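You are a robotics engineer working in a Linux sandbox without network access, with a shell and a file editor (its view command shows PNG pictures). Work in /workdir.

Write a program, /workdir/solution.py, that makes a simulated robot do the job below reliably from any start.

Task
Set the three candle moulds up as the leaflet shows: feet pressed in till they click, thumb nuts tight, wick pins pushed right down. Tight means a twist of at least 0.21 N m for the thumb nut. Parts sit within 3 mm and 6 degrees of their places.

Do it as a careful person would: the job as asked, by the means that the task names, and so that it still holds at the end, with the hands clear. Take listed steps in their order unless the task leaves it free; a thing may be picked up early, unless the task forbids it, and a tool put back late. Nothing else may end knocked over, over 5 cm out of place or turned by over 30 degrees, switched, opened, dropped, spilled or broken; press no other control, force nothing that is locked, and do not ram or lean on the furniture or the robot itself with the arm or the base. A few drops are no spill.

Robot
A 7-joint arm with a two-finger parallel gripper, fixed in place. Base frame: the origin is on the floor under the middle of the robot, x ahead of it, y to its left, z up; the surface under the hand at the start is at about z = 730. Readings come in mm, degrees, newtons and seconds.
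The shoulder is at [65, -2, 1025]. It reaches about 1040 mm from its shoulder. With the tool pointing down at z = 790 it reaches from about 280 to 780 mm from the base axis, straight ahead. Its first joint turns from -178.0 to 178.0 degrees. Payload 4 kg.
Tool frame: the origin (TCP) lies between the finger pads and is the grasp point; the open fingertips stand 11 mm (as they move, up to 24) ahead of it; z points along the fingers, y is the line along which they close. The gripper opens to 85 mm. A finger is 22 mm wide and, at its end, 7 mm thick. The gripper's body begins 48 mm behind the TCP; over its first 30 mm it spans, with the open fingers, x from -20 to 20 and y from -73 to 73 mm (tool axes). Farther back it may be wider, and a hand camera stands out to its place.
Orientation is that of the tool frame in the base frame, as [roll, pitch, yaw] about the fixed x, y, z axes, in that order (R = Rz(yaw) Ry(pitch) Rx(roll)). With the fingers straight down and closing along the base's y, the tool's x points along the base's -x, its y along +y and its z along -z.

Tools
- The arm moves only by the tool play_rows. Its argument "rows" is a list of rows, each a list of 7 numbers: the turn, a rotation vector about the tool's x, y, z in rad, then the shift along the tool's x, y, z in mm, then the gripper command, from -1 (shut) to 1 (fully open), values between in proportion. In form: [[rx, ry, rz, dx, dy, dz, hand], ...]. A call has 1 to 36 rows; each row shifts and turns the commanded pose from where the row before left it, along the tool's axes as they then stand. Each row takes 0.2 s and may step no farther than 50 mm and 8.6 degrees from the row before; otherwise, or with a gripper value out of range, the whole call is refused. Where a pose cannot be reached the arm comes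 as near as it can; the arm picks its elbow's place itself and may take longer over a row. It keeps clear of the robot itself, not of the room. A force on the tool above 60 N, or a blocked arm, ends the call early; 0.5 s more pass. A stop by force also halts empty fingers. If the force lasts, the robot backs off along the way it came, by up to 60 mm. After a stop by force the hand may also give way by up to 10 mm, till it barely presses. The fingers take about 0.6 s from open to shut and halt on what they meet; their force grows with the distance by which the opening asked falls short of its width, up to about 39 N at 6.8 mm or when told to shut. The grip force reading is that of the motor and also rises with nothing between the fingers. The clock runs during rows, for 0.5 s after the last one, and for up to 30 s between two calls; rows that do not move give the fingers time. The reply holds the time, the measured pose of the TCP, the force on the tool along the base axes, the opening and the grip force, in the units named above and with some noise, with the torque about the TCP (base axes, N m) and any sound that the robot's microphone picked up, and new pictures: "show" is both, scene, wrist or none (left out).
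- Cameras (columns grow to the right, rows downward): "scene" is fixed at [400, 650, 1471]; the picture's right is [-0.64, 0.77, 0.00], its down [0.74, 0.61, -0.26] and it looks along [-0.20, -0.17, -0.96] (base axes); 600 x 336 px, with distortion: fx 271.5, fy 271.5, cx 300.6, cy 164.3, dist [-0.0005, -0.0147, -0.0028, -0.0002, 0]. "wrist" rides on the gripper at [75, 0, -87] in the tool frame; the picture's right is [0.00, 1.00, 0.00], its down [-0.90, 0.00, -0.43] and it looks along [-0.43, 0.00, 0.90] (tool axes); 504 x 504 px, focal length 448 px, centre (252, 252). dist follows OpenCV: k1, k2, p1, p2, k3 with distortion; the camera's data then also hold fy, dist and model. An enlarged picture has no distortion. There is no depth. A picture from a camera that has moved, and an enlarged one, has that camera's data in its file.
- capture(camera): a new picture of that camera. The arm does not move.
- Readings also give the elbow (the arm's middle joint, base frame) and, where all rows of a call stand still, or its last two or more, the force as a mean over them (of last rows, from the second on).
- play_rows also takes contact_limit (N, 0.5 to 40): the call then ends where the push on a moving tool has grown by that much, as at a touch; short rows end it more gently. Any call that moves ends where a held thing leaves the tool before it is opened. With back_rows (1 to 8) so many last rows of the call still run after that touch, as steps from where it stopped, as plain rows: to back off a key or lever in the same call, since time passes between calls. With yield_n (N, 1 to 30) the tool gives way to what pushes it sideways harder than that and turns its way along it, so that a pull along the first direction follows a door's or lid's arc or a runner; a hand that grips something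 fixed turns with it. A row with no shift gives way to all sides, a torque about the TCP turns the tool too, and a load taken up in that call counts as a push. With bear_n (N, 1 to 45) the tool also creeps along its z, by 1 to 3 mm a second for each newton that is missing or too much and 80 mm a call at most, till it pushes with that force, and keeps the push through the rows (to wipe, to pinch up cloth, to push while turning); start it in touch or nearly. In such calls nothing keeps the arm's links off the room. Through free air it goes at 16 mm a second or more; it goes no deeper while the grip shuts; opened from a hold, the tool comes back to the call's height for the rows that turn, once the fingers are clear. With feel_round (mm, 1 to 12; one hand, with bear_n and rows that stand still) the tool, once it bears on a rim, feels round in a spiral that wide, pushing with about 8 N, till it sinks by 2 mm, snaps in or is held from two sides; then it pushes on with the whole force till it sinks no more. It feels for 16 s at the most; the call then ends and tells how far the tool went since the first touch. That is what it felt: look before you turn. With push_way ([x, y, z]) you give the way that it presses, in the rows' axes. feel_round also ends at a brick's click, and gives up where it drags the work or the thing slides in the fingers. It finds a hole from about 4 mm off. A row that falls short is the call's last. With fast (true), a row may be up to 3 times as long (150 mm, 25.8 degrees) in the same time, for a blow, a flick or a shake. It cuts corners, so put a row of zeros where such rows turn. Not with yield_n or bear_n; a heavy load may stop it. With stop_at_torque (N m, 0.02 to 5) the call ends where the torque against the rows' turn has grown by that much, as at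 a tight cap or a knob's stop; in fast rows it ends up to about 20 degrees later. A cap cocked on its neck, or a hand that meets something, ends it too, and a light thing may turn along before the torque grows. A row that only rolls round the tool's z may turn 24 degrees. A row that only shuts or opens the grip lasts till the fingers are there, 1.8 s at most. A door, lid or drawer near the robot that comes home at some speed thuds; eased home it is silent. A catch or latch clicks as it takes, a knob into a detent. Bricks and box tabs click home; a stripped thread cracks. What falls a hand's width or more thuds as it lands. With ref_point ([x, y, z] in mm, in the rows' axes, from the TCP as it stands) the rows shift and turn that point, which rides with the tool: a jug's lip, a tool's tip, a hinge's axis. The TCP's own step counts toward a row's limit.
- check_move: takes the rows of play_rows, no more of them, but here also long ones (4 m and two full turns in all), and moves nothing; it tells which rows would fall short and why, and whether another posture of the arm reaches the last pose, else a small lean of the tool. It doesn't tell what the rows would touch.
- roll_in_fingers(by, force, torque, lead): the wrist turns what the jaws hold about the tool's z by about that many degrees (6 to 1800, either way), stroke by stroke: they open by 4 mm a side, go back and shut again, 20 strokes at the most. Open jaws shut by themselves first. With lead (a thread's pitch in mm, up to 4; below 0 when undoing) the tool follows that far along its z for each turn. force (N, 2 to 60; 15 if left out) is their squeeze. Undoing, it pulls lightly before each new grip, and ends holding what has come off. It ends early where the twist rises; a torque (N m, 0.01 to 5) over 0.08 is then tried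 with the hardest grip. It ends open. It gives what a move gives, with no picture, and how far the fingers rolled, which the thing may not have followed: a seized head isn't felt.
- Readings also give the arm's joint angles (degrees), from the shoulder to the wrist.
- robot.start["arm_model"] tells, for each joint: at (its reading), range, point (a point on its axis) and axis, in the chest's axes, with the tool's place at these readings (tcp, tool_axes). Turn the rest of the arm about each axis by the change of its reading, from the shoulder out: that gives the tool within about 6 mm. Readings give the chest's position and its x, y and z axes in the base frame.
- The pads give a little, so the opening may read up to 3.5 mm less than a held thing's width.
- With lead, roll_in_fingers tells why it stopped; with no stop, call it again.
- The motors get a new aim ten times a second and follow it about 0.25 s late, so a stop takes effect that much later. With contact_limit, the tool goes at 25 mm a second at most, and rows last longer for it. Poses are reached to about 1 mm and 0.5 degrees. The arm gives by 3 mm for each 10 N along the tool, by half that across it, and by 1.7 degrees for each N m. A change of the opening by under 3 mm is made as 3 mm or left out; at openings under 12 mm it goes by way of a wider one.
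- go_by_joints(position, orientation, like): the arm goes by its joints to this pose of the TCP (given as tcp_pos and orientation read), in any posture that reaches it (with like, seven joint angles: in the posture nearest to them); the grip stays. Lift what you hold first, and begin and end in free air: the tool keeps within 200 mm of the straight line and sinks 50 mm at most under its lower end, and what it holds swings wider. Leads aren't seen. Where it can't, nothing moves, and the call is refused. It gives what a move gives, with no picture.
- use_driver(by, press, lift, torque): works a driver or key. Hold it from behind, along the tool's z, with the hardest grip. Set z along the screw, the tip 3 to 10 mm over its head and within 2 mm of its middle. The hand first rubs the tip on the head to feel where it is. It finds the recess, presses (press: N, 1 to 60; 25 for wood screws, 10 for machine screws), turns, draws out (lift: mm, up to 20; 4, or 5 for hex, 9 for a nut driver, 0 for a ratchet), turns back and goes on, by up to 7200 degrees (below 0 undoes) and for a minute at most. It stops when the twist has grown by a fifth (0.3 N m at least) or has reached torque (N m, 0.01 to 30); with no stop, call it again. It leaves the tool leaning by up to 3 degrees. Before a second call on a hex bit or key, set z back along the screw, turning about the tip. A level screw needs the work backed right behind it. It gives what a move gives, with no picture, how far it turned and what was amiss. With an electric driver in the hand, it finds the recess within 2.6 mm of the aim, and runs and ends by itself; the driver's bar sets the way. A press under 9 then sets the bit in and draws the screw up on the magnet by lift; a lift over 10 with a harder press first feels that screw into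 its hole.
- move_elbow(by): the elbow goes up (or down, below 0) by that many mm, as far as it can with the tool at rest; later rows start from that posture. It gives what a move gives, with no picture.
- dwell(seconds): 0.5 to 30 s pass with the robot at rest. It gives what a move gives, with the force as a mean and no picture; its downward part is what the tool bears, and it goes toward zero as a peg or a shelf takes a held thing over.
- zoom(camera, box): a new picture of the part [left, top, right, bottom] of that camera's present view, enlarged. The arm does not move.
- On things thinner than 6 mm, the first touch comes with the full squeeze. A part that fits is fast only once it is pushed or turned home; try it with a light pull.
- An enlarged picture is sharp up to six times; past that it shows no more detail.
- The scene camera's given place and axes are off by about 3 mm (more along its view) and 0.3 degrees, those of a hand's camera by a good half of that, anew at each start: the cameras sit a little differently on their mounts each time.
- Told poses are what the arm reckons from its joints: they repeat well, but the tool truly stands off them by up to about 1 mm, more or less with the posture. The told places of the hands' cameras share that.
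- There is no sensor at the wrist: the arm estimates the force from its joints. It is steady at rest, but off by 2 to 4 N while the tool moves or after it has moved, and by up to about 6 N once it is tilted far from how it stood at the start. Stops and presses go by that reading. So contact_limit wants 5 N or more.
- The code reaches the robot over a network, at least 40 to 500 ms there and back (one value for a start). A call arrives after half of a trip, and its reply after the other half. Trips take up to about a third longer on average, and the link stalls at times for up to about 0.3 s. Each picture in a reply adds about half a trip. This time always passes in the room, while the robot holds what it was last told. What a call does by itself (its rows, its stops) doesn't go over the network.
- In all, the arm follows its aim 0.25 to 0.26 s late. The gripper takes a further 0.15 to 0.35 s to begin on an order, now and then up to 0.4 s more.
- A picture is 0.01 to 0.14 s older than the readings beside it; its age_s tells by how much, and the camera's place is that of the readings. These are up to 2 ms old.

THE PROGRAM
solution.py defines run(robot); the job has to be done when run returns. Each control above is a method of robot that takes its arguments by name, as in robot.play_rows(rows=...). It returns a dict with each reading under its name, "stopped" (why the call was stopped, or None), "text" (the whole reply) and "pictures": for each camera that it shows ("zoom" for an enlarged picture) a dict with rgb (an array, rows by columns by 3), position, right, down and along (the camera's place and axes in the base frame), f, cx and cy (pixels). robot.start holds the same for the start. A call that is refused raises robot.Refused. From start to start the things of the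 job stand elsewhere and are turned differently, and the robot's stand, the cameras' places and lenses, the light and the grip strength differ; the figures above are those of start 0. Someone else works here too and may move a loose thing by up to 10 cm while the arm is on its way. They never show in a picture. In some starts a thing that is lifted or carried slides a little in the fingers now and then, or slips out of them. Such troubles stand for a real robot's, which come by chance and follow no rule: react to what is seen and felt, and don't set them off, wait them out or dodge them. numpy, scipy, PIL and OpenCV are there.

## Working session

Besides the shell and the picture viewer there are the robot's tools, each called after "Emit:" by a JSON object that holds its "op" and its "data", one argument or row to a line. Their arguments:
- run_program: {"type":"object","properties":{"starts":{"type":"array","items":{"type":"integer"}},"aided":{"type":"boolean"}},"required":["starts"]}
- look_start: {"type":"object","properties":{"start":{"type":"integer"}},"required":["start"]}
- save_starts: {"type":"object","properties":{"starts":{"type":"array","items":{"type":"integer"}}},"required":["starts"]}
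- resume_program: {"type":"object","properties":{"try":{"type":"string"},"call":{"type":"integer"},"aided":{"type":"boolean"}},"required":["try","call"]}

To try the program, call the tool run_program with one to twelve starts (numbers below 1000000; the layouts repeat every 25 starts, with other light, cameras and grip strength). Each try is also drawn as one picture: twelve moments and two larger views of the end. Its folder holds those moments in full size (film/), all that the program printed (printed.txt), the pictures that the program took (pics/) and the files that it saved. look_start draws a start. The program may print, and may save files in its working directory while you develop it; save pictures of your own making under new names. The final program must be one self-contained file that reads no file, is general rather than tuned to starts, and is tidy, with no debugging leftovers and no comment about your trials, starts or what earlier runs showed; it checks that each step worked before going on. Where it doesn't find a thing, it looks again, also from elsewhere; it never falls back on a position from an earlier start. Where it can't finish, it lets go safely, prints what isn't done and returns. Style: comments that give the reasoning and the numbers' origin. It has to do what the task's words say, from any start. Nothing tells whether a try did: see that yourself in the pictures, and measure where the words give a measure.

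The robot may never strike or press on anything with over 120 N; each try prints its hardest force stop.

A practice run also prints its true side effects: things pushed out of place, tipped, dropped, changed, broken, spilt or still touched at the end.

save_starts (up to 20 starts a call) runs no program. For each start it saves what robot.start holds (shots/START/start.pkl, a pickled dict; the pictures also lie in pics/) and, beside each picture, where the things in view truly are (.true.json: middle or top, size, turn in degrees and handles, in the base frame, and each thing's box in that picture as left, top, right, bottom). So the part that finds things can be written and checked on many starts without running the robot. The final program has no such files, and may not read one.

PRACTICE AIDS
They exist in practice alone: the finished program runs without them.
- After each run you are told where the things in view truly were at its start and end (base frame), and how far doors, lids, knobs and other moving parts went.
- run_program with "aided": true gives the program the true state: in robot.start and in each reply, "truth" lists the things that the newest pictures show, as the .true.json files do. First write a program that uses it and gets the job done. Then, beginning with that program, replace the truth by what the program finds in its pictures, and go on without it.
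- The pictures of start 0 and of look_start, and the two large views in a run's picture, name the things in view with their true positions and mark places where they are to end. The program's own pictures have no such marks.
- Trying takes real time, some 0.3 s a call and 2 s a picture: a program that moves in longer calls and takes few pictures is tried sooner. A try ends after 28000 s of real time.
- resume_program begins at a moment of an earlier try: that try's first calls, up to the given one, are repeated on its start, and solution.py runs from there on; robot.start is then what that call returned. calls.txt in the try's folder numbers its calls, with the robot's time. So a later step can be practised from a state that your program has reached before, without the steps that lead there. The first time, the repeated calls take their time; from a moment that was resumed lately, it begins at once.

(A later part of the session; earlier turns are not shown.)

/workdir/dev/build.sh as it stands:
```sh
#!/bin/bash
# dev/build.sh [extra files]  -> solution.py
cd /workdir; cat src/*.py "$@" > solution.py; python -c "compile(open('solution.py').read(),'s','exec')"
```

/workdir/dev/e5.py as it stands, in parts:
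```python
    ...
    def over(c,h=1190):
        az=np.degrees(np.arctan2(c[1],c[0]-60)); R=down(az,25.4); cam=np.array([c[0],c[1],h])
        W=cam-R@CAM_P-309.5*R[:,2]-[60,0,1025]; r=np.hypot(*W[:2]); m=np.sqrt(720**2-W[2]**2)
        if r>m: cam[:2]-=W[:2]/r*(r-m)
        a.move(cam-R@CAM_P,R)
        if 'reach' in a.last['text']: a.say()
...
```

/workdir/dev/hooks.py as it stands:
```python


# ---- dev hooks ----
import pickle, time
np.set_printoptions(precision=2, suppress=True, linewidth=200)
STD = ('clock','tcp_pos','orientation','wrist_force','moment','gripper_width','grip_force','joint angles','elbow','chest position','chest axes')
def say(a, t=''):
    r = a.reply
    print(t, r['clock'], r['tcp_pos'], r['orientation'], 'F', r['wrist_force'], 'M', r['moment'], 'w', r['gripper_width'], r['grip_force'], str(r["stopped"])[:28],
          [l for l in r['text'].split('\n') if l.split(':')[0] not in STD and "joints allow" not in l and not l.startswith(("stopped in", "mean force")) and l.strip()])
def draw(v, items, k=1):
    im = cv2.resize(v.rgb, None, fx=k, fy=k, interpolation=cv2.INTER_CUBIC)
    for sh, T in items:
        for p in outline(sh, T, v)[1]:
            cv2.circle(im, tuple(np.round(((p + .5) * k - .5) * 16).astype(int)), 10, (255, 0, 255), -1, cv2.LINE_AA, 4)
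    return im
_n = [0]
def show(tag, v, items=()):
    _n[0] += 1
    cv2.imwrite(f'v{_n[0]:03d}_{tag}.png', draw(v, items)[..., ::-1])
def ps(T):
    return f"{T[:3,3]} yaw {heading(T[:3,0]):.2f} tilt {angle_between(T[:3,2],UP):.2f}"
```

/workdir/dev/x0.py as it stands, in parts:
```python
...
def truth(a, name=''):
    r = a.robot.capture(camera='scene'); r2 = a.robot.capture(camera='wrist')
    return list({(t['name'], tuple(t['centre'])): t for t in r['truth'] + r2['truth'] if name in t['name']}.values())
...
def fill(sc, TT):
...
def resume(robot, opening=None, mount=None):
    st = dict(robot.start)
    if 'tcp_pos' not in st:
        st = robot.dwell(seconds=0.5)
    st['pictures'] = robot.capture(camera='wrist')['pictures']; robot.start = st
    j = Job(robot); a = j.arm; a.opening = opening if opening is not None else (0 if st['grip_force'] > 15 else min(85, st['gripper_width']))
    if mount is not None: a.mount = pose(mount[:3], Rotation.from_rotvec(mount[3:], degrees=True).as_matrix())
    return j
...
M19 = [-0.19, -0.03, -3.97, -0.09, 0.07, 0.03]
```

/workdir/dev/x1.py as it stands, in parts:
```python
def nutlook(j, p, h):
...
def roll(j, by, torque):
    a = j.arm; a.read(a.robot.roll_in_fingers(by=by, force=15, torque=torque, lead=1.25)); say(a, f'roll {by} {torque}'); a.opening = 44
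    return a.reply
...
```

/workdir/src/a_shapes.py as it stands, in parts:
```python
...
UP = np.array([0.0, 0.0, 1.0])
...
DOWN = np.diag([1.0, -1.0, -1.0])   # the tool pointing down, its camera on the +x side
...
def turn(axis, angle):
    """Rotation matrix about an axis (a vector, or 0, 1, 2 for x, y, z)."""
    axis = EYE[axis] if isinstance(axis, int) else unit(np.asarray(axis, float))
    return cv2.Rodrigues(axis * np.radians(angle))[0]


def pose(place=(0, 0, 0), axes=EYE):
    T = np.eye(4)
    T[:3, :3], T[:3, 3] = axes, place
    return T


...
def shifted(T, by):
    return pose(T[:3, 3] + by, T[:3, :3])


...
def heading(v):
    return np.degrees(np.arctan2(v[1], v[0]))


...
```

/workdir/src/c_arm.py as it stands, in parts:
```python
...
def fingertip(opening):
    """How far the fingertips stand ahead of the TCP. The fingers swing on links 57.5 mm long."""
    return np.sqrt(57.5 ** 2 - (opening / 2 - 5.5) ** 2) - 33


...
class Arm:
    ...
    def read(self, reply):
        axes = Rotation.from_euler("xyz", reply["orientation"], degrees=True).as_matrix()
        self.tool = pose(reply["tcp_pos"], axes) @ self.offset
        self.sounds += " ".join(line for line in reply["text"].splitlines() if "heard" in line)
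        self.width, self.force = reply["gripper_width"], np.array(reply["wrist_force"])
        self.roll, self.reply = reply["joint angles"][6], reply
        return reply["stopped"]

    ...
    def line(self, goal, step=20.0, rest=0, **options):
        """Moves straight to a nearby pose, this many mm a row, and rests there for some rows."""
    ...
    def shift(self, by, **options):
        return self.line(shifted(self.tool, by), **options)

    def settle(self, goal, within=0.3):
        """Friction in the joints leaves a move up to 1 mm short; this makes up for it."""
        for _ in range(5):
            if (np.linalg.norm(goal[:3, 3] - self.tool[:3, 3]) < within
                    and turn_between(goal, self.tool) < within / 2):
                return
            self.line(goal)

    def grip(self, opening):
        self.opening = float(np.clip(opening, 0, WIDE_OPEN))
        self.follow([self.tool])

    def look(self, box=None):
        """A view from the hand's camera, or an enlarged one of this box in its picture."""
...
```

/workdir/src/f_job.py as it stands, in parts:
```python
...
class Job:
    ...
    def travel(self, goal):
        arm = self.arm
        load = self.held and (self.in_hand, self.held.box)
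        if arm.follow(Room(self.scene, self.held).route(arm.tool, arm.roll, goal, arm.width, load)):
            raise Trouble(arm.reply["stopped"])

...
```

Emit:
{"op": "resume_program", "data": {
  "try": "013_start19",
  "call": 287,
  "aided": true
}}

```text
start 19: the program ran to its end; ended at 823 s after 79 calls; force stops 0; side effects: none; picture: runs/016_start19/film.png
truly, at the start (base frame, mm): square mould tube middle [587.0, 103.0, 779.0], turned 106.0 degrees; wick pin middle [554.0, 430.0, 799.0], turned -90.0 degrees; round mould tube middle [276.0, 227.0, 779.0], turned 80.0 degrees; wick pin middle [554.0, 371.0, 799.0], turned -90.0 degrees; six-sided mould tube middle [346.0, 176.0, 779.0], turned 92.0 degrees; wick pin middle [554.0, 309.0, 799.0], turned -90.0 degrees; wick bridge middle [348.0, 370.0, 746.0], turned -90.0 degrees; square mould foot middle [448.0, 638.0, 753.0], turned 162.0 degrees; round mould foot middle [399.0, 565.0, 753.0], turned -170.0 degrees; six-sided mould foot middle [338.0, 651.0, 753.0], turned -2.0 degrees; thumb nut middle [285.0, 574.0, 747.0], turned 52.0 degrees; thumb nut middle [306.0, 325.0, 747.0], turned 168.0 degrees; mould base plate middle [450.0, 370.0, 809.0], turned -90.0 degrees; candle mould board middle [420.0, 370.0, 754.0], turned -90.0 degrees; candle mould leaflet middle [706.0, 435.0, 863.0], turned -91.0 degrees
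truly, at the end (base frame, mm): square mould tube middle [451.0, 445.0, 808.0], turned 90.0 degrees; wick pin middle [554.0, 429.0, 799.0], turned -90.0 degrees; round mould tube middle [450.0, 370.0, 808.0], turned 46.0 degrees; wick pin middle [554.0, 371.0, 799.0], turned -90.0 degrees; six-sided mould tube middle [451.0, 295.0, 808.0], turned 90.0 degrees; wick pin middle [554.0, 309.0, 799.0], turned -90.0 degrees; wick bridge middle [451.0, 369.0, 855.0], turned -90.0 degrees; square mould foot middle [450.0, 445.0, 765.0], turned -180.0 degrees; round mould foot middle [450.0, 370.0, 765.0], turned -146.0 degrees; six-sided mould foot middle [450.0, 295.0, 765.0], turned -90.0 degrees; thumb nut middle [450.0, 494.0, 871.0], turned 167.0 degrees; thumb nut middle [450.0, 246.0, 871.0], turned 103.0 degrees; mould base plate middle [450.0, 370.0, 809.0], turned -90.0 degrees; candle mould board middle [420.0, 370.0, 754.0], turned -90.0 degrees; candle tin lid middle [680.0, 110.0, 737.0], turned -90.0 degrees; candle mould leaflet middle [706.0, 435.0, 863.0], turned -91.0 degrees
 0.1 None ['fingers rolled: 480.0', 'strokes: 4']
nutlook [0.01 0.12 0.7 ] yaw 121.49 tilt 0.00 [  0.95 156.  ] truth [('ridge', [451.0, 370.0, 855.0], -90.0, 0), ('b nut', [450.0, 494.0, 871.0], 167.0, 0), ('b nut', [306.0, 325.0, 747.0], 168.0, 0)]
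== thumb nut plan 5.5 pitch 0 0.87 s
gate [306.97 325.22 738.92] yaw 172.15 tilt 0.07 [  0.65 161.  ]
down 621.3 [305.8, 324.7, 768.0] [179.9, 0.2, 37.0] F [-0.8, -2.7, -1.3] M [0.56, -0.29, 0.1] w 38.9 0.0 None []
shut 622.7 [305.9, 324.7, 768.2] [179.9, 0.1, 37.0] F [-0.5, -2.5, -1.0] M [0.54, -0.28, 0.1] w 29.9 41.8 None []
align plate [450.44 370.56 739.23] yaw -89.83 tilt 0.00 [  0.71 476.  ] held [  0.92 156.  ] [-0.15 -0.09 29.68] rel [-0.12  0.48 49.37] yaw -24.42 tilt 0.36
   glide [-0.9  -0.24 43.07]   glide [ 0.37  0.6  37.48]   glide [ 0.32 -0.89 31.86]
align plate [450.59 370.64 739.41] yaw -89.83 tilt 0.00 [  0.78 401.  ] held [  0.96 156.  ] [-0.01 -0.1  29.63] rel [ 0.27 -1.07 31.79] yaw -26.45 tilt 0.61
   glide [-0.58  0.96 28.39]   glide [ 0.87 -0.52 25.89]   glide [-0.26 -0.19 22.1 ]   glide [ 0.32  0.28 19.59]
lowered [0.78 0.33 6.79] 639.8 [450.4, 245.5, 898.6] [179.9, 0.0, 95.7] F [0.6, -0.7, 0.5] M [0.22, 0.08, 0.16] w 29.9 41.8 stopped in row 9: the force  []
align plate [450.98 370.53 739.31] yaw -89.92 tilt 0.00 [  0.89 307.  ] held [  0.96 155.  ] [ 0.07 -0.1  29.55] rel [ 0.34 -0.17  6.78] yaw -28.94 tilt 0.34
roll 720 0.26 691.6 [450.1, 245.7, 896.5] [-179.7, -0.3, -84.6] F [0.6, -1.4, 0.1] M [0.32, 0.03, -0.02] w 44.6 0.1 None ['fingers rolled: 720.0', 'strokes: 5']
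nutlook [ 0.09 -0.25  4.95] yaw 29.95 tilt 0.01 [  0.85 157.  ] truth [('ridge', [451.0, 370.0, 855.0], -90.0, 0), ('b nut', [450.0, 494.0, 871.0], 167.0, 0), ('b nut', [450.0, 246.0, 875.0], -134.0, 0)]
roll 720 0.26 760.4 [450.6, 245.8, 892.7] [179.5, 0.8, -84.4] F [-0.5, -1.1, 0.6] M [0.29, -0.12, 0.07] w 44.6 0.0 None ['fingers rolled: 720.0', 'strokes: 6']
nutlook [ 0.28 -0.11  2.76] yaw 29.46 tilt 0.01 [  0.84 156.  ] truth [('ridge', [451.0, 369.0, 855.0], -90.0, 0), ('b nut', [450.0, 494.0, 871.0], 167.0, 0), ('b nut', [450.0, 246.0, 872.0], -135.0, 0)]
roll 480 0.26 814.6 [450.1, 246.1, 892.0] [179.3, 0.0, -24.7] F [-0.6, -0.2, 0.4] M [0.17, -0.23, 0.03] w 44.6 0.0 None ['fingers rolled: 480.0', 'strokes: 5']
nutlook [ 0.16 -0.13  1.39] yaw 88.36 tilt 0.01 [  0.94 156.  ] truth [('ridge', [451.0, 369.0, 855.0], -90.0, 0), ('b nut', [450.0, 494.0, 871.0], 167.0, 0), ('b nut', [450.0, 246.0, 871.0], 103.0, 0)]
```

```bash
cd /workdir && tail -1 runs/016_start19/calls.txt; python - <<'E'
s=open('dev/x1.py').read()
s=s[:s.index('def run')]+'''def over(j, p):
    a, sc = j.arm, j.scene; a.shift(40 * UP)
    goal = pose((sc.plate @ p.place)[:3, 3] + UP * (4 + fingertip(29)), turn(2, heading(sc.plate[:3, 0]) + 90) @ DOWN)
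    j.travel(shifted(goal, 30 * UP)); a.line(goal)
def probe(j):
    a = j.arm; a.grip(0); say(a, 'probe')
    for i in range(8):
        a.line(a.tool @ pose(axes=turn(2, 1.5)), rest=2); print('    ', a.reply['orientation'][2], a.reply['moment'][2], a.width, end='')
    print(); a.line(a.tool @ pose(axes=turn(2, -1)));a.grip(44)
def run(robot):
    j = resume(robot, mount=M19); a = j.arm; sc = j.scene
    fill(sc, truth(a)); p1, p2 = sc.parts[7:9]
    print(roll(j, 720, .26)['text'][-200:]); nutlook(j, p2, 0)
    over(j, p1); nutlook(j, p1, .7); print(roll(j, 720, .26)['text'][-200:]); nutlook(j, p1, 0)
    over(j, p2); nutlook(j, p2, 0); roll(j, 360, .26); nutlook(j, p2, 0); probe(j); nutlook(j, p2, 0)
    over(j, p1); nutlook(j, p1, 0); probe(j); nutlook(j, p1, 0); a.shift(50 * UP)
'''
open('dev/x1.py','w').write(s)
E
dev/build.sh dev/hooks.py dev/x0.py dev/x1.py
```

```text
366 823.3 s play_rows
```

Emit:
{"op": "resume_program", "data": {
  "try": "016_start19",
  "call": 366,
  "aided": true
}}

```text
start 19: the program ran to its end; ended at 1007 s after 110 calls; force stops 0; side effects: none; picture: runs/017_start19/film.png
truly, at the start (base frame, mm): square mould tube middle [587.0, 103.0, 779.0], turned 106.0 degrees; wick pin middle [554.0, 430.0, 799.0], turned -90.0 degrees; round mould tube middle [276.0, 227.0, 779.0], turned 80.0 degrees; wick pin middle [554.0, 371.0, 799.0], turned -90.0 degrees; six-sided mould tube middle [346.0, 176.0, 779.0], turned 92.0 degrees; wick pin middle [554.0, 309.0, 799.0], turned -90.0 degrees; wick bridge middle [348.0, 370.0, 746.0], turned -90.0 degrees; square mould foot middle [448.0, 638.0, 753.0], turned 162.0 degrees; round mould foot middle [399.0, 565.0, 753.0], turned -170.0 degrees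; six-sided mould foot middle [338.0, 651.0, 753.0], turned -2.0 degrees; thumb nut middle [285.0, 574.0, 747.0], turned 52.0 degrees; thumb nut middle [306.0, 325.0, 747.0], turned 168.0 degrees; mould base plate middle [450.0, 370.0, 809.0], turned -90.0 degrees; candle mould board middle [420.0, 370.0, 754.0], turned -90.0 degrees; candle mould leaflet middle [706.0, 435.0, 863.0], turned -91.0 degrees
truly, at the end (base frame, mm): square mould tube middle [451.0, 444.0, 808.0], turned 90.0 degrees; wick pin middle [554.0, 429.0, 799.0], turned -90.0 degrees; round mould tube middle [450.0, 370.0, 808.0], turned 45.0 degrees; six-sided mould tube middle [450.0, 295.0, 808.0], turned 89.0 degrees; wick bridge middle [450.0, 369.0, 855.0], turned -90.0 degrees; square mould foot middle [450.0, 445.0, 765.0], turned 180.0 degrees; round mould foot middle [450.0, 370.0, 765.0], turned -146.0 degrees; thumb nut middle [451.0, 494.0, 870.0], turned -100.0 degrees; mould base plate middle [450.0, 370.0, 809.0], turned -90.0 degrees; candle mould board middle [420.0, 370.0, 754.0], turned -90.0 degrees; candle mould leaflet middle [706.0, 435.0, 863.0], turned -91.0 degrees; folded yellow t-shirt middle [631.0, 805.0, 761.0], turned -89.0 degrees; folded yellow t-shirt middle [630.0, 796.0, 740.0], turned -91.0 degrees
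', [449.0, 246.0, 870.0], -171.0, 0)]
roll 720 0.26 898.5 [449.9, 493.8, 887.8] [179.6, 0.3, -33.0] F [-0.6, -1.5, 0.6] M [0.32, -0.12, -0.05] w 44.6 0.0 the twist at the wrist rose  ['fingers rolled: 236.0', 'strokes: 4', 'stopped: the twist at the wrist rose to the torque asked for']
285.2]
chest position: [-0.1, 0.1, 1025.1]
chest axes: [[1.0, 0.0, 0.0], [0.0, 1.0, 0.0], [0.0, 0.0, 1.0]]
fingers rolled: 236.0
strokes: 4
stopped: the twist at the wrist rose to the torque asked for
nutlook [-0.01  0.33 -1.14] yaw 72.23 tilt 0.01 [  0.88 156.  ] truth [('ridge', [450.0, 369.0, 855.0], -90.0, 0), ('b nut', [450.0, 494.0, 870.0], -93.0, 0), ('b nut', [449.0, 246.0, 870.0], -171.0, 0)]
nutlook [-0.14  0.11 -0.45] yaw 114.41 tilt 0.01 [  0.84 156.  ] truth [('ridge', [450.0, 369.0, 855.0], -90.0, 0), ('b nut', [450.0, 494.0, 870.0], -93.0, 0), ('b nut', [449.0, 246.0, 870.0], -171.0, 0)]
roll 360 0.26 934.1 [449.4, 245.7, 890.3] [179.8, 0.1, -10.6] F [0.7, 0.1, -0.8] M [0.11, -0.02, -0.02] w 44.3 0.1 the twist at the wrist rose  ['fingers rolled: 2.0', 'strokes: 2', 'stopped: the twist at the wrist rose to the torque asked for']
nutlook [-0.08  0.15 -0.24] yaw 97.79 tilt 0.01 [  0.9 156. ] truth [('ridge', [450.0, 369.0, 855.0], -90.0, 0), ('b nut', [450.0, 494.0, 870.0], -93.0, 0), ('b nut', [449.0, 246.0, 870.0], 173.0, 0)]
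probe 944.6 [449.4, 245.6, 890.6] [180.0, 0.0, -10.3] F [2.9, 0.6, -1.0] M [0.36, -0.09, 0.09] w 29.2 41.7 None []
     -11.5 0.1 29.2     -13.2 0.21 29.2     -14.4 -0.03 29.2     -16.2 0.05 29.2     -17.4 0.08 29.2     -19.2 0.0 29.2     -20.5 0.35 29.2     -21.8 0.29 29.2
nutlook [ 0.09  0.22 -0.08] yaw 86.67 tilt 0.02 [  0.89 156.  ] truth [('ridge', [450.0, 369.0, 855.0], -90.0, 0), ('b nut', [450.0, 494.0, 870.0], -93.0, 0), ('b nut', [449.0, 246.0, 870.0], 162.0, 0)]
nutlook [-0.01  0.45 -0.64] yaw 102.52 tilt 0.02 [  0.92 156.  ] truth [('ridge', [450.0, 369.0, 855.0], -90.0, 0), ('b nut', [450.0, 494.0, 870.0], -93.0, 0), ('b nut', [449.0, 246.0, 870.0], 162.0, 0)]
probe 983.1 [450.5, 493.5, 890.0] [179.8, -0.3, -0.4] F [0.0, -0.1, -1.8] M [0.18, -0.17, 0.13] w 29.2 41.9 None []
     -1.4 0.2 29.2     -2.8 0.32 28.8     -4.3 0.32 28.8     -5.7 0.41 29.2     -7.2 0.27 29.2     -8.6 0.38 29.2     -10.4 0.31 29.2     -11.5 0.39 29.2
nutlook [ 0.06  0.46 -0.54] yaw 95.51 tilt 0.02 [  0.92 156.  ] truth [('ridge', [450.0, 369.0, 855.0], -90.0, 0), ('b nut', [451.0, 494.0, 870.0], -100.0, 0), ('b nut', [449.0, 246.0, 870.0], 162.0, 0)]
```

```bash
cd /workdir && cat runs/017_start19/printed.txt | cut -c1-230 | grep -v -E "^(joint|elbow|chest|gripper|grip_)" | head -24
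```

```text
roll 720 0.26 843.0 [449.4, 245.4, 890.0] [-179.2, -0.4, -111.1] F [0.4, -2.0, 0.7] M [0.57, -0.01, -0.04] w 28.8 41.7 it has come off its thread a ['heard: pop', 'fingers rolled: 266.0', 'strokes: 3', 'stopped: it has come off it
9]
heard: pop
fingers rolled: 266.0
strokes: 3
stopped: it has come off its thread and is still held
nutlook [0.15 0.31 0.16] yaw -5.72 tilt 0.01 [  0.88 156.  ] truth [('ridge', [450.0, 369.0, 855.0], -90.0, 0), ('b nut', [450.0, 494.0, 871.0], 167.0, 0), ('b nut', [449.0, 246.0, 870.0], -171.0, 0)]
nutlook [-0.01  0.58 -0.18] yaw 94.21 tilt 0.01 [  0.91 156.  ] truth [('ridge', [450.0, 369.0, 855.0], -90.0, 0), ('b nut', [450.0, 494.0, 871.0], 167.0, 0), ('b nut', [449.0, 246.0, 870.0], -171.0, 0)]
roll 720 0.26 898.5 [449.9, 493.8, 887.8] [179.6, 0.3, -33.0] F [-0.6, -1.5, 0.6] M [0.32, -0.12, -0.05] w 44.6 0.0 the twist at the wrist rose  ['fingers rolled: 236.0', 'strokes: 4', 'stopped: the twist at the wrist rose to the 
285.2]
fingers rolled: 236.0
strokes: 4
stopped: the twist at the wrist rose to the torque asked for
nutlook [-0.01  0.33 -1.14] yaw 72.23 tilt 0.01 [  0.88 156.  ] truth [('ridge', [450.0, 369.0, 855.0], -90.0, 0), ('b nut', [450.0, 494.0, 870.0], -93.0, 0), ('b nut', [449.0, 246.0, 870.0], -171.0, 0)]
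nutlook [-0.14  0.11 -0.45] yaw 114.41 tilt 0.01 [  0.84 156.  ] truth [('ridge', [450.0, 369.0, 855.0], -90.0, 0), ('b nut', [450.0, 494.0, 870.0], -93.0, 0), ('b nut', [449.0, 246.0, 870.0], -171.0, 0)]
roll 360 0.26 934.1 [449.4, 245.7, 890.3] [179.8, 0.1, -10.6] F [0.7, 0.1, -0.8] M [0.11, -0.02, -0.02] w 44.3 0.1 the twist at the wrist rose  ['fingers rolled: 2.0', 'strokes: 2', 'stopped: the twist at the wrist rose to the tor
nutlook [-0.08  0.15 -0.24] yaw 97.79 tilt 0.01 [  0.9 156. ] truth [('ridge', [450.0, 369.0, 855.0], -90.0, 0), ('b nut', [450.0, 494.0, 870.0], -93.0, 0), ('b nut', [449.0, 246.0, 870.0], 173.0, 0)]
probe 944.6 [449.4, 245.6, 890.6] [180.0, 0.0, -10.3] F [2.9, 0.6, -1.0] M [0.36, -0.09, 0.09] w 29.2 41.7 None []
     -11.5 0.1 29.2     -13.2 0.21 29.2     -14.4 -0.03 29.2     -16.2 0.05 29.2     -17.4 0.08 29.2     -19.2 0.0 29.2     -20.5 0.35 29.2     -21.8 0.29 29.2
nutlook [ 0.09  0.22 -0.08] yaw 86.67 tilt 0.02 [  0.89 156.  ] truth [('ridge', [450.0, 369.0, 855.0], -90.0, 0), ('b nut', [450.0, 494.0, 870.0], -93.0, 0), ('b nut', [449.0, 246.0, 870.0], 162.0, 0)]
nutlook [-0.01  0.45 -0.64] yaw 102.52 tilt 0.02 [  0.92 156.  ] truth [('ridge', [450.0, 369.0, 855.0], -90.0, 0), ('b nut', [450.0, 494.0, 870.0], -93.0, 0), ('b nut', [449.0, 246.0, 870.0], 162.0, 0)]
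probe 983.1 [450.5, 493.5, 890.0] [179.8, -0.3, -0.4] F [0.0, -0.1, -1.8] M [0.18, -0.17, 0.13] w 29.2 41.9 None []
     -1.4 0.2 29.2     -2.8 0.32 28.8     -4.3 0.32 28.8     -5.7 0.41 29.2     -7.2 0.27 29.2     -8.6 0.38 29.2     -10.4 0.31 29.2     -11.5 0.39 29.2
nutlook [ 0.06  0.46 -0.54] yaw 95.51 tilt 0.02 [  0.92 156.  ] truth [('ridge', [450.0, 369.0, 855.0], -90.0, 0), ('b nut', [451.0, 494.0, 870.0], -100.0, 0), ('b nut', [449.0, 246.0, 870.0], 162.0, 0)]
```

```bash
cd /workdir && python - <<'E'
s=open('dev/x1.py').read()
s=s[:s.index('def run')]+'''
def tr(a):
    return [(t['name'][-5:], t['centre'][2], t['yaw']) for t in a.robot.capture(camera='wrist')['truth'] if 'nut' in t['name']]
def run(robot):
    j = resume(robot, mount=M19); a = j.arm; sc = j.scene
    print([t for t in robot.capture(camera='wrist')['truth'] if 'nut' in t['name']])
    a.line(a.tool @ pose(axes=turn(2, -150)))
    def stroke(n, d):
        for i in range(n):
            a.line(a.tool @ pose([0, 0, 1.25 * d / 360], turn(2, d)), rest=2); r = a.reply
            print(f"({r['orientation'][2]:.0f} {r['moment'][2]:.2f} {r['wrist_force'][2]:.1f} {a.sounds})", end=' '); a.sounds = ''
        print()
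    stroke(6, 5); print('free above')
    a.grip(0); say(a); stroke(8, 15); print(tr(a)); a.grip(44); a.line(a.tool @ pose(axes=turn(2, -150))); a.grip(0)
    stroke(12, 10); print(tr(a)); stroke(12, 5); print(tr(a)); a.grip(44); say(a)
'''
open('dev/x1.py','w').write(s)
E
dev/build.sh dev/hooks.py dev/x0.py dev/x1.py
```

```text
(no output)
```

Emit:
{"op": "resume_program", "data": {
  "try": "016_start19",
  "call": 366,
  "aided": true
}}

```text
start 19: the program ran to its end; ended at 903 s after 49 calls; force stops 0; side effects: none; picture: runs/018_start19/film.png
truly, at the start (base frame, mm): square mould tube middle [587.0, 103.0, 779.0], turned 106.0 degrees; wick pin middle [554.0, 430.0, 799.0], turned -90.0 degrees; round mould tube middle [276.0, 227.0, 779.0], turned 80.0 degrees; wick pin middle [554.0, 371.0, 799.0], turned -90.0 degrees; six-sided mould tube middle [346.0, 176.0, 779.0], turned 92.0 degrees; wick pin middle [554.0, 309.0, 799.0], turned -90.0 degrees; wick bridge middle [348.0, 370.0, 746.0], turned -90.0 degrees; square mould foot middle [448.0, 638.0, 753.0], turned 162.0 degrees; round mould foot middle [399.0, 565.0, 753.0], turned -170.0 degrees; six-sided mould foot middle [338.0, 651.0, 753.0], turned -2.0 degrees; thumb nut middle [285.0, 574.0, 747.0], turned 52.0 degrees; thumb nut middle [306.0, 325.0, 747.0], turned 168.0 degrees; mould base plate middle [450.0, 370.0, 809.0], turned -90.0 degrees; candle mould board middle [420.0, 370.0, 754.0], turned -90.0 degrees; candle mould leaflet middle [706.0, 435.0, 863.0], turned -91.0 degrees
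truly, at the end (base frame, mm): square mould tube middle [451.0, 445.0, 808.0], turned 90.0 degrees; wick pin middle [554.0, 429.0, 799.0], turned -90.0 degrees; round mould tube middle [450.0, 370.0, 808.0], turned 46.0 degrees; wick pin middle [554.0, 371.0, 799.0], turned -90.0 degrees; six-sided mould tube middle [450.0, 295.0, 808.0], turned 90.0 degrees; wick pin middle [554.0, 309.0, 799.0], turned -90.0 degrees; wick bridge middle [451.0, 369.0, 855.0], turned -90.0 degrees; square mould foot middle [450.0, 445.0, 765.0], turned -180.0 degrees; round mould foot middle [450.0, 370.0, 765.0], turned -146.0 degrees; six-sided mould foot middle [450.0, 295.0, 765.0], turned -90.0 degrees; thumb nut middle [450.0, 494.0, 871.0], turned 167.0 degrees; thumb nut middle [450.0, 246.0, 870.0], turned 155.0 degrees; mould base plate middle [450.0, 370.0, 809.0], turned -90.0 degrees; candle mould board middle [420.0, 370.0, 754.0], turned -90.0 degrees; candle tin lid middle [680.0, 110.0, 737.0], turned -90.0 degrees; candle mould leaflet middle [706.0, 435.0, 863.0], turned -91.0 degrees
[{'name': 'thumb nut', 'centre': [450.0, 494.0, 871.0], 'size': [29.0, 29.0, 16.0], 'yaw': 167.0, 'tilt': 0, 'foot_top_z': [863.0, 879.0]}, {'name': 'thumb nut', 'centre': [450.0, 246.0, 871.0], 'size': [29.0, 29.0, 16.0], 'yaw': 94.0, 'tilt': 0, 'foot_top_z': [863.0, 879.0]}]
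(120 -0.05 -0.9 ) (114 -0.03 -0.7 ) (110 -0.05 -0.8 ) (105 -0.10 -0.3 ) (99 -0.07 -0.5 ) (95 -0.08 -0.5 ) 
free above
 838.5 [449.7, 245.8, 890.4] [179.1, 0.5, 94.7] F [0.3, -1.4, -0.6] M [0.42, -0.21, -0.06] w 28.8 41.7 None []
(79 -0.06 -1.2 ) (65 -0.02 0.0 ) (50 0.04 0.3 ) (34 0.04 0.2 ) (19 0.14 -0.3 ) (4 -0.04 0.1 ) (-11 0.01 1.3 ) (-26 0.05 0.3 ) 
[('b nut', 871.0, 167.0), ('b nut', 870.0, -26.0)]
(115 -0.10 -0.4 ) (104 0.00 -0.4 ) (95 0.04 0.3 ) (85 0.04 -0.9 ) (74 -0.10 -0.6 ) (65 0.01 0.8 ) (55 -0.09 1.0 ) (45 0.02 1.1 ) (35 0.00 0.8 ) (25 -0.19 0.7 ) (15 -0.10 0.8 ) (4 -0.02 -0.3 ) 
[('b nut', 871.0, 167.0), ('b nut', 870.0, -146.0)]
(-0 -0.04 -0.7 ) (-5 -0.10 -0.4 ) (-10 -0.07 0.1 ) (-15 -0.08 0.1 ) (-20 -0.02 -0.3 ) (-25 -0.04 0.3 ) (-30 -0.02 -0.3 ) (-36 -0.02 -0.7 ) (-40 0.00 -1.3 ) (-45 -0.01 0.0 ) (-50 0.01 -1.0 ) (-55 0.08 -1.2 ) 
[('b nut', 871.0, 167.0), ('b nut', 870.0, 155.0)]
 902.5 [450.0, 245.8, 890.7] [-179.8, -0.7, -55.4] F [-0.1, 0.2, -1.5] M [0.06, -0.05, -0.1] w 43.9 0.0 None []
```

```bash
cd /workdir && tail -1 runs/018_start19/calls.txt; python - <<'E'
s=open('dev/x1.py').read()
s=s[:s.index("    print([t for t in robot.capture(camera='wrist')['truth'] if 'nut' in t['name']])")]+'''
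    def stroke(n, d):
        for i in range(n):
            a.line(a.tool @ pose([0, 0, 0], turn(2, d)), rest=2); r = a.reply
            print(f"({r['orientation'][2]:.0f} {r['moment'][2]:.2f} {r['wrist_force'][2]:.1f} {a.sounds})", end=' '); a.sounds = ''
            if r['moment'][2] > 1.3: break
        print()
    for k in range(2):
        a.line(a.tool @ pose(axes=turn(2, -180))); a.grip(0)
        stroke(18, 10); print(tr(a)); a.grip(44); say(a)
'''
open('dev/x1.py','w').write(s)
E
dev/build.sh dev/hooks.py dev/x0.py dev/x1.py
```

```text
415 902.5 s play_rows
```

Emit:
{"op": "resume_program", "data": {
  "try": "018_start19",
  "call": 415,
  "aided": true
}}

```text
start 19: the program ran to its end; ended at 985 s after 45 calls; force stops 0; side effects: none; picture: runs/019_start19/film.png
truly, at the start (base frame, mm): square mould tube middle [587.0, 103.0, 779.0], turned 106.0 degrees; wick pin middle [554.0, 430.0, 799.0], turned -90.0 degrees; round mould tube middle [276.0, 227.0, 779.0], turned 80.0 degrees; wick pin middle [554.0, 371.0, 799.0], turned -90.0 degrees; six-sided mould tube middle [346.0, 176.0, 779.0], turned 92.0 degrees; wick pin middle [554.0, 309.0, 799.0], turned -90.0 degrees; wick bridge middle [348.0, 370.0, 746.0], turned -90.0 degrees; square mould foot middle [448.0, 638.0, 753.0], turned 162.0 degrees; round mould foot middle [399.0, 565.0, 753.0], turned -170.0 degrees; six-sided mould foot middle [338.0, 651.0, 753.0], turned -2.0 degrees; thumb nut middle [285.0, 574.0, 747.0], turned 52.0 degrees; thumb nut middle [306.0, 325.0, 747.0], turned 168.0 degrees; mould base plate middle [450.0, 370.0, 809.0], turned -90.0 degrees; candle mould board middle [420.0, 370.0, 754.0], turned -90.0 degrees; candle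 mould leaflet middle [706.0, 435.0, 863.0], turned -91.0 degrees
truly, at the end (base frame, mm): square mould tube middle [451.0, 445.0, 808.0], turned 90.0 degrees; wick pin middle [554.0, 429.0, 799.0], turned -90.0 degrees; round mould tube middle [450.0, 370.0, 808.0], turned 46.0 degrees; wick pin middle [554.0, 371.0, 799.0], turned -90.0 degrees; six-sided mould tube middle [450.0, 295.0, 808.0], turned 89.0 degrees; wick pin middle [554.0, 309.0, 799.0], turned -90.0 degrees; wick bridge middle [451.0, 369.0, 855.0], turned -90.0 degrees; square mould foot middle [451.0, 445.0, 765.0], turned 180.0 degrees; round mould foot middle [450.0, 370.0, 765.0], turned -146.0 degrees; six-sided mould foot middle [450.0, 295.0, 765.0], turned -91.0 degrees; thumb nut middle [451.0, 494.0, 871.0], turned 167.0 degrees; thumb nut middle [450.0, 246.0, 870.0], turned 121.0 degrees; mould base plate middle [450.0, 370.0, 809.0], turned -90.0 degrees; candle mould board middle [420.0, 370.0, 754.0], turned -90.0 degrees; candle tin lid middle [680.0, 110.0, 737.0], turned -90.0 degrees; candle mould leaflet middle [706.0, 435.0, 863.0], turned -91.0 degrees
(115 0.30 -0.6 heard: pop) (105 0.35 -0.4 ) (95 0.44 0.2 ) (85 0.22 1.1 ) (75 0.01 0.4 ) (65 0.35 0.6 ) (55 0.05 2.2 ) (45 -0.08 -0.1 ) (35 0.49 0.6 ) (25 0.20 2.2 ) (15 -0.16 -0.7 ) (6 0.37 0.3 ) (-5 0.11 -0.2 ) (-15 -0.03 -0.7 ) (-25 0.13 1.6 ) (-35 0.29 1.2 ) (-45 0.15 0.4 ) (-55 0.26 -0.8 ) 
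[('b nut', 871.0, 167.0), ('b nut', 870.0, 126.0)]
 943.5 [449.7, 245.5, 890.8] [-179.8, -0.7, -55.5] F [-0.8, -0.8, -0.5] M [0.25, -0.11, -0.11] w 44.3 0.1 None []
(115 0.34 -0.6 ) (105 -0.09 -0.6 ) (95 0.23 -0.2 ) (85 0.37 1.5 ) (75 0.16 -0.4 ) (65 0.10 -1.5 ) (55 0.37 -0.5 ) (45 0.16 0.8 ) (35 0.13 0.3 ) (26 0.28 -0.5 ) (15 0.20 -0.4 ) (5 0.07 1.0 ) (-4 0.12 4.1 ) (-15 0.10 0.6 ) (-25 -0.03 -1.0 ) (-34 0.27 0.2 ) (-45 0.13 0.7 ) (-55 0.10 0.4 heard: snap) 
[('b nut', 871.0, 167.0), ('b nut', 870.0, 121.0)]
 984.7 [449.8, 245.5, 890.8] [-179.8, -0.8, -55.4] F [-0.8, -1.6, -0.8] M [0.29, -0.29, 0.16] w 44.3 0.0 None []
```

```bash
cd /workdir && tail -1 runs/017_start19/calls.txt; python - <<'E'
s=open('dev/x1.py').read()
s=s[:s.index("def run")]+'''
def zs(a):
    print([(t['name'].replace('mould ', '')[:9], t['centre'], t['yaw'], t['tilt']) for t in truth(a) if t['centre'][2] > 760 and abs(t['centre'][0] - 450) < 9])
def undo(j, n):
    a = j.arm
    for k in range(n):
        a.line(a.tool @ pose(axes=turn(2, 90 if k == 0 else 180))); a.grip(0); a.line(a.tool @ pose([0, 0, -.6], turn(2, -179.9))); say(a, 'undo'); a.grip(44)
    a.line(a.tool @ pose(axes=turn(2, 90)))
def run(robot):
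    j = resume(robot, mount=M19); a = j.arm; sc = j.scene
    fill(sc, truth(a)); p1, p2 = sc.parts[7:9]; zs(a)
    over(j, p1); undo(j, 4); over(j, p2); undo(j, 4); a.shift(60 * UP); zs(a); a.grip(10)
    for x in (-75, 0, 75):
        goal = sc.plate @ pose([x, 0, 123 + 24.5 + 5], turn(2, 180) @ DOWN); j.travel(shifted(goal, 20 * UP)); a.line(goal)
        a.shift(-45 * UP, step=2, contact_limit=33); say(a, f'press {x}'); a.shift(40 * UP)
    zs(a)
'''
open('dev/x1.py','w').write(s)
E
dev/build.sh dev/hooks.py dev/x0.py dev/x1.py
```

```text
476 1006.8 s play_rows
```

Emit:
{"op": "resume_program", "data": {
  "try": "017_start19",
  "call": 476,
  "aided": true
}}

```text
start 19: the program ran to its end; ended at 1193 s after 63 calls; force stops 0; side effects: none; picture: runs/020_start19/film.png
truly, at the start (base frame, mm): square mould tube middle [587.0, 103.0, 779.0], turned 106.0 degrees; wick pin middle [554.0, 430.0, 799.0], turned -90.0 degrees; round mould tube middle [276.0, 227.0, 779.0], turned 80.0 degrees; wick pin middle [554.0, 371.0, 799.0], turned -90.0 degrees; six-sided mould tube middle [346.0, 176.0, 779.0], turned 92.0 degrees; wick pin middle [554.0, 309.0, 799.0], turned -90.0 degrees; wick bridge middle [348.0, 370.0, 746.0], turned -90.0 degrees; square mould foot middle [448.0, 638.0, 753.0], turned 162.0 degrees; round mould foot middle [399.0, 565.0, 753.0], turned -170.0 degrees; six-sided mould foot middle [338.0, 651.0, 753.0], turned -2.0 degrees; thumb nut middle [285.0, 574.0, 747.0], turned 52.0 degrees; thumb nut middle [306.0, 325.0, 747.0], turned 168.0 degrees; mould base plate middle [450.0, 370.0, 809.0], turned -90.0 degrees; candle mould board middle [420.0, 370.0, 754.0], turned -90.0 degrees; candle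 mould leaflet middle [706.0, 435.0, 863.0], turned -91.0 degrees
truly, at the end (base frame, mm): square mould tube middle [451.0, 445.0, 808.0], turned 90.0 degrees; wick pin middle [555.0, 429.0, 799.0], turned -90.0 degrees; round mould tube middle [451.0, 370.0, 808.0], turned 46.0 degrees; wick pin middle [554.0, 371.0, 799.0], turned -90.0 degrees; six-sided mould tube middle [451.0, 295.0, 808.0], turned 90.0 degrees; wick pin middle [554.0, 309.0, 799.0], turned -90.0 degrees; wick bridge middle [451.0, 371.0, 855.0], turned -90.0 degrees; square mould foot middle [451.0, 446.0, 765.0], turned 180.0 degrees; round mould foot middle [451.0, 371.0, 765.0], turned -146.0 degrees; six-sided mould foot middle [450.0, 296.0, 765.0], turned -90.0 degrees; thumb nut middle [451.0, 495.0, 872.0], turned -98.0 degrees; thumb nut middle [450.0, 247.0, 872.0], turned 161.0 degrees; mould base plate middle [451.0, 371.0, 809.0], turned -90.0 degrees; candle mould board middle [420.0, 370.0, 754.0], turned -90.0 degrees; candle mould leaflet middle [706.0, 435.0, 863.0], turned -91.0 degrees; candle tin lid middle [680.0, 110.0, 737.0], turned -90.0 degrees
square fo', [450.0, 445.0, 765.0], 180.0, 0), ('round foo', [450.0, 370.0, 765.0], -146.0, 0), ('thumb nut', [451.0, 494.0, 870.0], -100.0, 0), ('base plat', [450.0, 370.0, 809.0], -90.0, 0)]
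undo 1027.5 [450.3, 492.3, 890.0] [179.9, 0.2, 90.3] F [-1.5, -4.7, 1.7] M [0.35, -0.32, -0.03] w 29.9 41.8 None []
undo 1044.4 [450.3, 492.5, 890.3] [-180.0, 0.1, 89.9] F [0.1, -4.2, 1.7] M [0.12, -0.09, -0.08] w 29.5 41.8 None []
undo 1061.7 [450.4, 492.5, 890.0] [-179.9, 0.1, 89.8] F [1.3, -6.2, 1.5] M [0.31, 0.12, -0.05] w 29.5 41.6 None []
undo 1079.2 [450.5, 492.8, 889.8] [-179.9, 0.2, 89.6] F [-0.3, -4.8, 0.6] M [0.21, -0.02, -0.06] w 29.5 41.8 None []
undo 1103.5 [449.6, 245.3, 890.4] [-179.8, 0.0, 89.7] F [-2.4, -4.1, 2.7] M [0.39, 0.04, -0.04] w 29.9 41.7 None []
undo 1121.0 [449.7, 246.1, 890.5] [-179.9, 0.2, 90.0] F [-1.7, -1.8, 1.7] M [0.4, -0.2, -0.06] w 29.9 41.8 None []
undo 1138.4 [449.8, 245.6, 890.4] [-179.9, 0.2, 89.8] F [0.7, -5.1, 1.2] M [0.51, 0.07, -0.1] w 29.9 42.2 None []
undo 1155.4 [449.7, 245.6, 890.3] [-179.9, 0.2, 89.6] F [0.3, -2.6, -0.1] M [0.14, -0.02, -0.12] w 29.9 41.8 None []
[('square tu', [451.0, 445.0, 808.0], 90.0, 0), ('round tub', [450.0, 370.0, 808.0], 46.0, 0), ('six-sided', [450.0, 295.0, 808.0], 90.0, 0), ('wick brid', [451.0, 370.0, 855.0], -90.0, 0), ('square fo', [451.0, 445.0, 765.0], 180.0, 0), ('round foo', [450.0, 370.0, 765.0], -146.0, 0), ('six-sided', [450.0, 295.0, 765.0], -91.0, 0), ('thumb nut', [451.0, 494.0, 872.0], -98.0, 0), ('thumb nut', [450.0, 246.0, 872.0], 161.0, 0), ('base plat', [450.0, 370.0, 809.0], -90.0, 0)]
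press -75 1174.1 [450.9, 445.4, 885.7] [-180.0, -0.2, 90.1] F [0.3, -3.0, 2.6] M [0.46, 0.09, 0.05] w 9.7 0.1 stopped in row 15: the force []
press 0 1182.7 [450.4, 369.9, 885.9] [-180.0, -0.1, 89.6] F [0.7, -1.5, 2.7] M [0.29, 0.03, 0.09] w 9.7 0.0 stopped in row 14: the force []
press 75 1190.9 [450.1, 295.0, 885.9] [-180.0, 0.1, 90.1] F [-0.5, -1.9, 0.8] M [0.24, -0.08, 0.01] w 9.7 0.3 stopped in row 13: the force []
[('square tu', [451.0, 445.0, 808.0], 90.0, 0), ('round tub', [451.0, 370.0, 808.0], 46.0, 0), ('six-sided', [451.0, 295.0, 808.0], 90.0, 0), ('wick brid', [451.0, 371.0, 855.0], -90.0, 0), ('square fo', [451.0, 446.0, 765.0], 180.0, 0), ('round foo', [451.0, 371.0, 765.0], -146.0, 0), ('six-sided', [450.0, 296.0, 765.0], -90.0, 0), ('thumb nut', [451.0, 495.0, 872.0], -98.0, 0), ('thumb nut', [450.0, 247.0, 872.0], 161.0, 0), ('base plat', [451.0, 371.0, 809.0], -90.0, 0)]
```

```bash
cd /workdir && cat runs/020_start19/printed.txt | cut -c1-500 | head -7
```

```text
[('square tu', [451.0, 444.0, 808.0], 90.0, 0), ('round tub', [450.0, 370.0, 808.0], 45.0, 0), ('six-sided', [450.0, 295.0, 808.0], 89.0, 0), ('wick brid', [450.0, 369.0, 855.0], -90.0, 0), ('square fo', [450.0, 445.0, 765.0], 180.0, 0), ('round foo', [450.0, 370.0, 765.0], -146.0, 0), ('thumb nut', [451.0, 494.0, 870.0], -100.0, 0), ('base plat', [450.0, 370.0, 809.0], -90.0, 0)]
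undo 1027.5 [450.3, 492.3, 890.0] [179.9, 0.2, 90.3] F [-1.5, -4.7, 1.7] M [0.35, -0.32, -0.03] w 29.9 41.8 None []
undo 1044.4 [450.3, 492.5, 890.3] [-180.0, 0.1, 89.9] F [0.1, -4.2, 1.7] M [0.12, -0.09, -0.08] w 29.5 41.8 None []
undo 1061.7 [450.4, 492.5, 890.0] [-179.9, 0.1, 89.8] F [1.3, -6.2, 1.5] M [0.31, 0.12, -0.05] w 29.5 41.6 None []
undo 1079.2 [450.5, 492.8, 889.8] [-179.9, 0.2, 89.6] F [-0.3, -4.8, 0.6] M [0.21, -0.02, -0.06] w 29.5 41.8 None []
undo 1103.5 [449.6, 245.3, 890.4] [-179.8, 0.0, 89.7] F [-2.4, -4.1, 2.7] M [0.39, 0.04, -0.04] w 29.9 41.7 None []
undo 1121.0 [449.7, 246.1, 890.5] [-179.9, 0.2, 90.0] F [-1.7, -1.8, 1.7] M [0.4, -0.2, -0.06] w 29.9 41.8 None []
```

```bash
cd /workdir && python - <<'E'
s=open('dev/x1.py').read()
s=s[:s.index("def run")]+'''
def tr(a):
    r = a.robot.capture(camera='wrist')
    return [(t['yaw']) for t in r['truth'] if 'nut' in t['name']], 'heard' in r['text']
def twist(j, total, d):
    a = j.arm; a.line(a.tool @ pose(axes=turn(2, -total / 2 // 30 * 30))); a.grip(0); print('  grip', a.reply['moment'][2], a.sounds, end=': '); a.sounds = ''
    for i in range(round(total / d)):
        a.line(a.tool @ pose([0, 0, 1.25 * d / 360], turn(2, d)), rest=2); r = a.reply
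        print(f"({r['moment'][2]:.2f}{a.sounds})", end=' '); a.sounds = ''
    a.grip(44); print(tr(a), a.sounds); a.sounds = ''
def over(j, p):
    a, sc = j.arm, j.scene; a.shift(40 * UP)
    y = [t['yaw'] for t in a.robot.capture(camera='scene')['truth'] + a.robot.capture(camera='wrist')['truth'] if 'nut' in t['name'] and abs(t['centre'][1] - (sc.plate @ p.place)[1, 3]) < 9]
    p.yaw = y[0] if y else getattr(p, 'yaw', 15)
    goal = pose((sc.plate @ p.place)[:3, 3] + UP * (4 + fingertip(29)), turn(2, (p.yaw + 15) % 30 + 30) @ DOWN)
    j.travel(shifted(goal, 30 * UP)); a.look(); a.line(goal); a.settle(goal, .5); print(p.place[0, 3], a.sounds, end=' '); a.sounds = ''
def run(robot):
    j = resume(robot, mount=M19); a = j.arm; sc = j.scene
    fill(sc, truth(a)); p1, p2 = sc.parts[7:9]; sc.plate = shifted(sc.plate, [.7, .4, 0])
    over(j, p1); twist(j, 200, 25); over(j, p2); twist(j, 220, 22)
    for k in range(5):
        for p in (p1, p2): over(j, p); twist(j, 20, 4)
'''
open('dev/x1.py','w').write(s)
E
dev/build.sh dev/hooks.py dev/x0.py dev/x1.py
```

```text
(no output)
```

Emit:
{"op": "resume_program", "data": {
  "try": "016_start19",
  "call": 366,
  "aided": true
}}

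```text
start 19: the program ran to its end; ended at 1135 s after 235 calls; force stops 0; side effects: none; picture: runs/021_start19/film.png
truly, at the start (base frame, mm): square mould tube middle [587.0, 103.0, 779.0], turned 106.0 degrees; wick pin middle [554.0, 430.0, 799.0], turned -90.0 degrees; round mould tube middle [276.0, 227.0, 779.0], turned 80.0 degrees; wick pin middle [554.0, 371.0, 799.0], turned -90.0 degrees; six-sided mould tube middle [346.0, 176.0, 779.0], turned 92.0 degrees; wick pin middle [554.0, 309.0, 799.0], turned -90.0 degrees; wick bridge middle [348.0, 370.0, 746.0], turned -90.0 degrees; square mould foot middle [448.0, 638.0, 753.0], turned 162.0 degrees; round mould foot middle [399.0, 565.0, 753.0], turned -170.0 degrees; six-sided mould foot middle [338.0, 651.0, 753.0], turned -2.0 degrees; thumb nut middle [285.0, 574.0, 747.0], turned 52.0 degrees; thumb nut middle [306.0, 325.0, 747.0], turned 168.0 degrees; mould base plate middle [450.0, 370.0, 809.0], turned -90.0 degrees; candle mould board middle [420.0, 370.0, 754.0], turned -90.0 degrees; candle mould leaflet middle [706.0, 435.0, 863.0], turned -91.0 degrees
truly, at the end (base frame, mm): square mould tube middle [451.0, 445.0, 808.0], turned 90.0 degrees; wick pin middle [554.0, 429.0, 799.0], turned -90.0 degrees; round mould tube middle [450.0, 370.0, 808.0], turned 46.0 degrees; wick pin middle [554.0, 371.0, 799.0], turned -90.0 degrees; six-sided mould tube middle [450.0, 295.0, 808.0], turned 90.0 degrees; wick pin middle [554.0, 309.0, 799.0], turned -90.0 degrees; wick bridge middle [451.0, 370.0, 855.0], turned -90.0 degrees; square mould foot middle [450.0, 445.0, 765.0], turned -180.0 degrees; round mould foot middle [450.0, 370.0, 765.0],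 turned -146.0 degrees; six-sided mould foot middle [450.0, 295.0, 765.0], turned -90.0 degrees; thumb nut middle [450.0, 494.0, 870.0], turned -99.0 degrees; thumb nut middle [450.0, 246.0, 870.0], turned 149.0 degrees; mould base plate middle [450.0, 370.0, 809.0], turned -90.0 degrees; candle mould board middle [420.0, 370.0, 754.0], turned -90.0 degrees; candle tin lid middle [680.0, 110.0, 737.0], turned -90.0 degrees; candle mould leaflet middle [706.0, 435.0, 863.0], turned -91.0 degrees
-124.0    grip -0.07 : (-0.05) (0.03) (-0.06) (-0.08) (-0.01) (-0.09) (-0.11) (0.03) ([-33.0, 94.0], False) 
124.0    grip -0.05 : (-0.13) (-0.14) (-0.02) (-0.09) (-0.11) (0.01) (-0.04) (-0.07) (0.04) (-0.06) ([-33.0, -128.0], False) 
-124.0    grip 0.03 : (0.01) (-0.02) (-0.05) (-0.08) (0.01) ([-52.0, -128.0], False) 
124.0    grip 0.01 : (0.05) (-0.03) (0.01) (0.09) (0.13) ([-52.0, -147.0], False) 
-124.0    grip -0.01 : (0.00) (-0.09) (0.02) (0.02) (0.07) ([-72.0, -147.0], False) 
124.0    grip 0.01 : (0.04) (0.05) (0.09) (0.19) (0.21) ([-72.0, -167.0], False) 
-124.0    grip -0.09 : (0.04) (0.00) (0.06) (-0.04) (0.00) ([-92.0, -167.0], False) 
124.0    grip 0.07 : (0.13) (0.12) (0.11) (0.18) (-0.13) ([-92.0, 173.0], False) 
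-124.0    grip 0.0 : (0.27) (0.10) (-0.07) (0.13) (0.13) ([-96.0, 173.0], False) 
124.0    grip -0.11 : (0.03) (0.16) (0.10) (0.20) (0.19) ([-96.0, 160.0], False) 
-124.0    grip -0.11 : (0.20) (-0.02) (-0.04) (0.23) (0.21) ([-99.0, 160.0], False) 
124.0    grip 0.22 : (0.27) (0.31) (0.33) (0.26) (0.28) ([-99.0, 149.0], False)
```

```bash
cd /workdir
cat >> dev/hooks.py <<'E'
class Spy:
    def __init__(s, robot): s.r = robot; s.start = robot.start; s.Refused = robot.Refused; s.n = 0
    def __getattr__(s, name):
        def call(**kw):
            r = getattr(s.r, name)(**kw); s.n += 1
            h = [l for l in r['text'].split('\n') if 'heard' in l]
            if h: print(f'      ## call {s.n} {name} t={r.get("clock")}', h, [k for k in r if k not in STD + ('text', 'pictures', 'truth', 'stopped', 'mean force')])
            return r
        return call
E
python - <<'E'
s=open('dev/x1.py').read()
s=s[:s.index("def run")]+'''
def roll(j, by, torque, force=15):
    a = j.arm; a.read(a.robot.roll_in_fingers(by=by, force=force, torque=torque, lead=1.25)); r = a.reply; a.grip(44)
    print(f'roll {by} {torque} {force}:', r['fingers rolled'], r['strokes'], str(r['stopped'])[:50], r['gripper_width'], tr(a)[0])
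def run(robot):
    robot = Spy(robot); j = resume(robot, mount=M19); a = j.arm; sc = j.scene
    fill(sc, truth(a)); p1, p2 = sc.parts[7:9]; sc.plate = shifted(sc.plate, [.7, .4, 0])
    roll(j, 720, .26); over(j, p1); roll(j, 720, .26); over(j, p2); roll(j, 360, .4); over(j, p1); roll(j, 360, .4); over(j, p2); roll(j, 90, .6)
'''
open('dev/x1.py','w').write(s)
E
dev/build.sh dev/hooks.py dev/x0.py dev/x1.py
```

```text
(no output)
```

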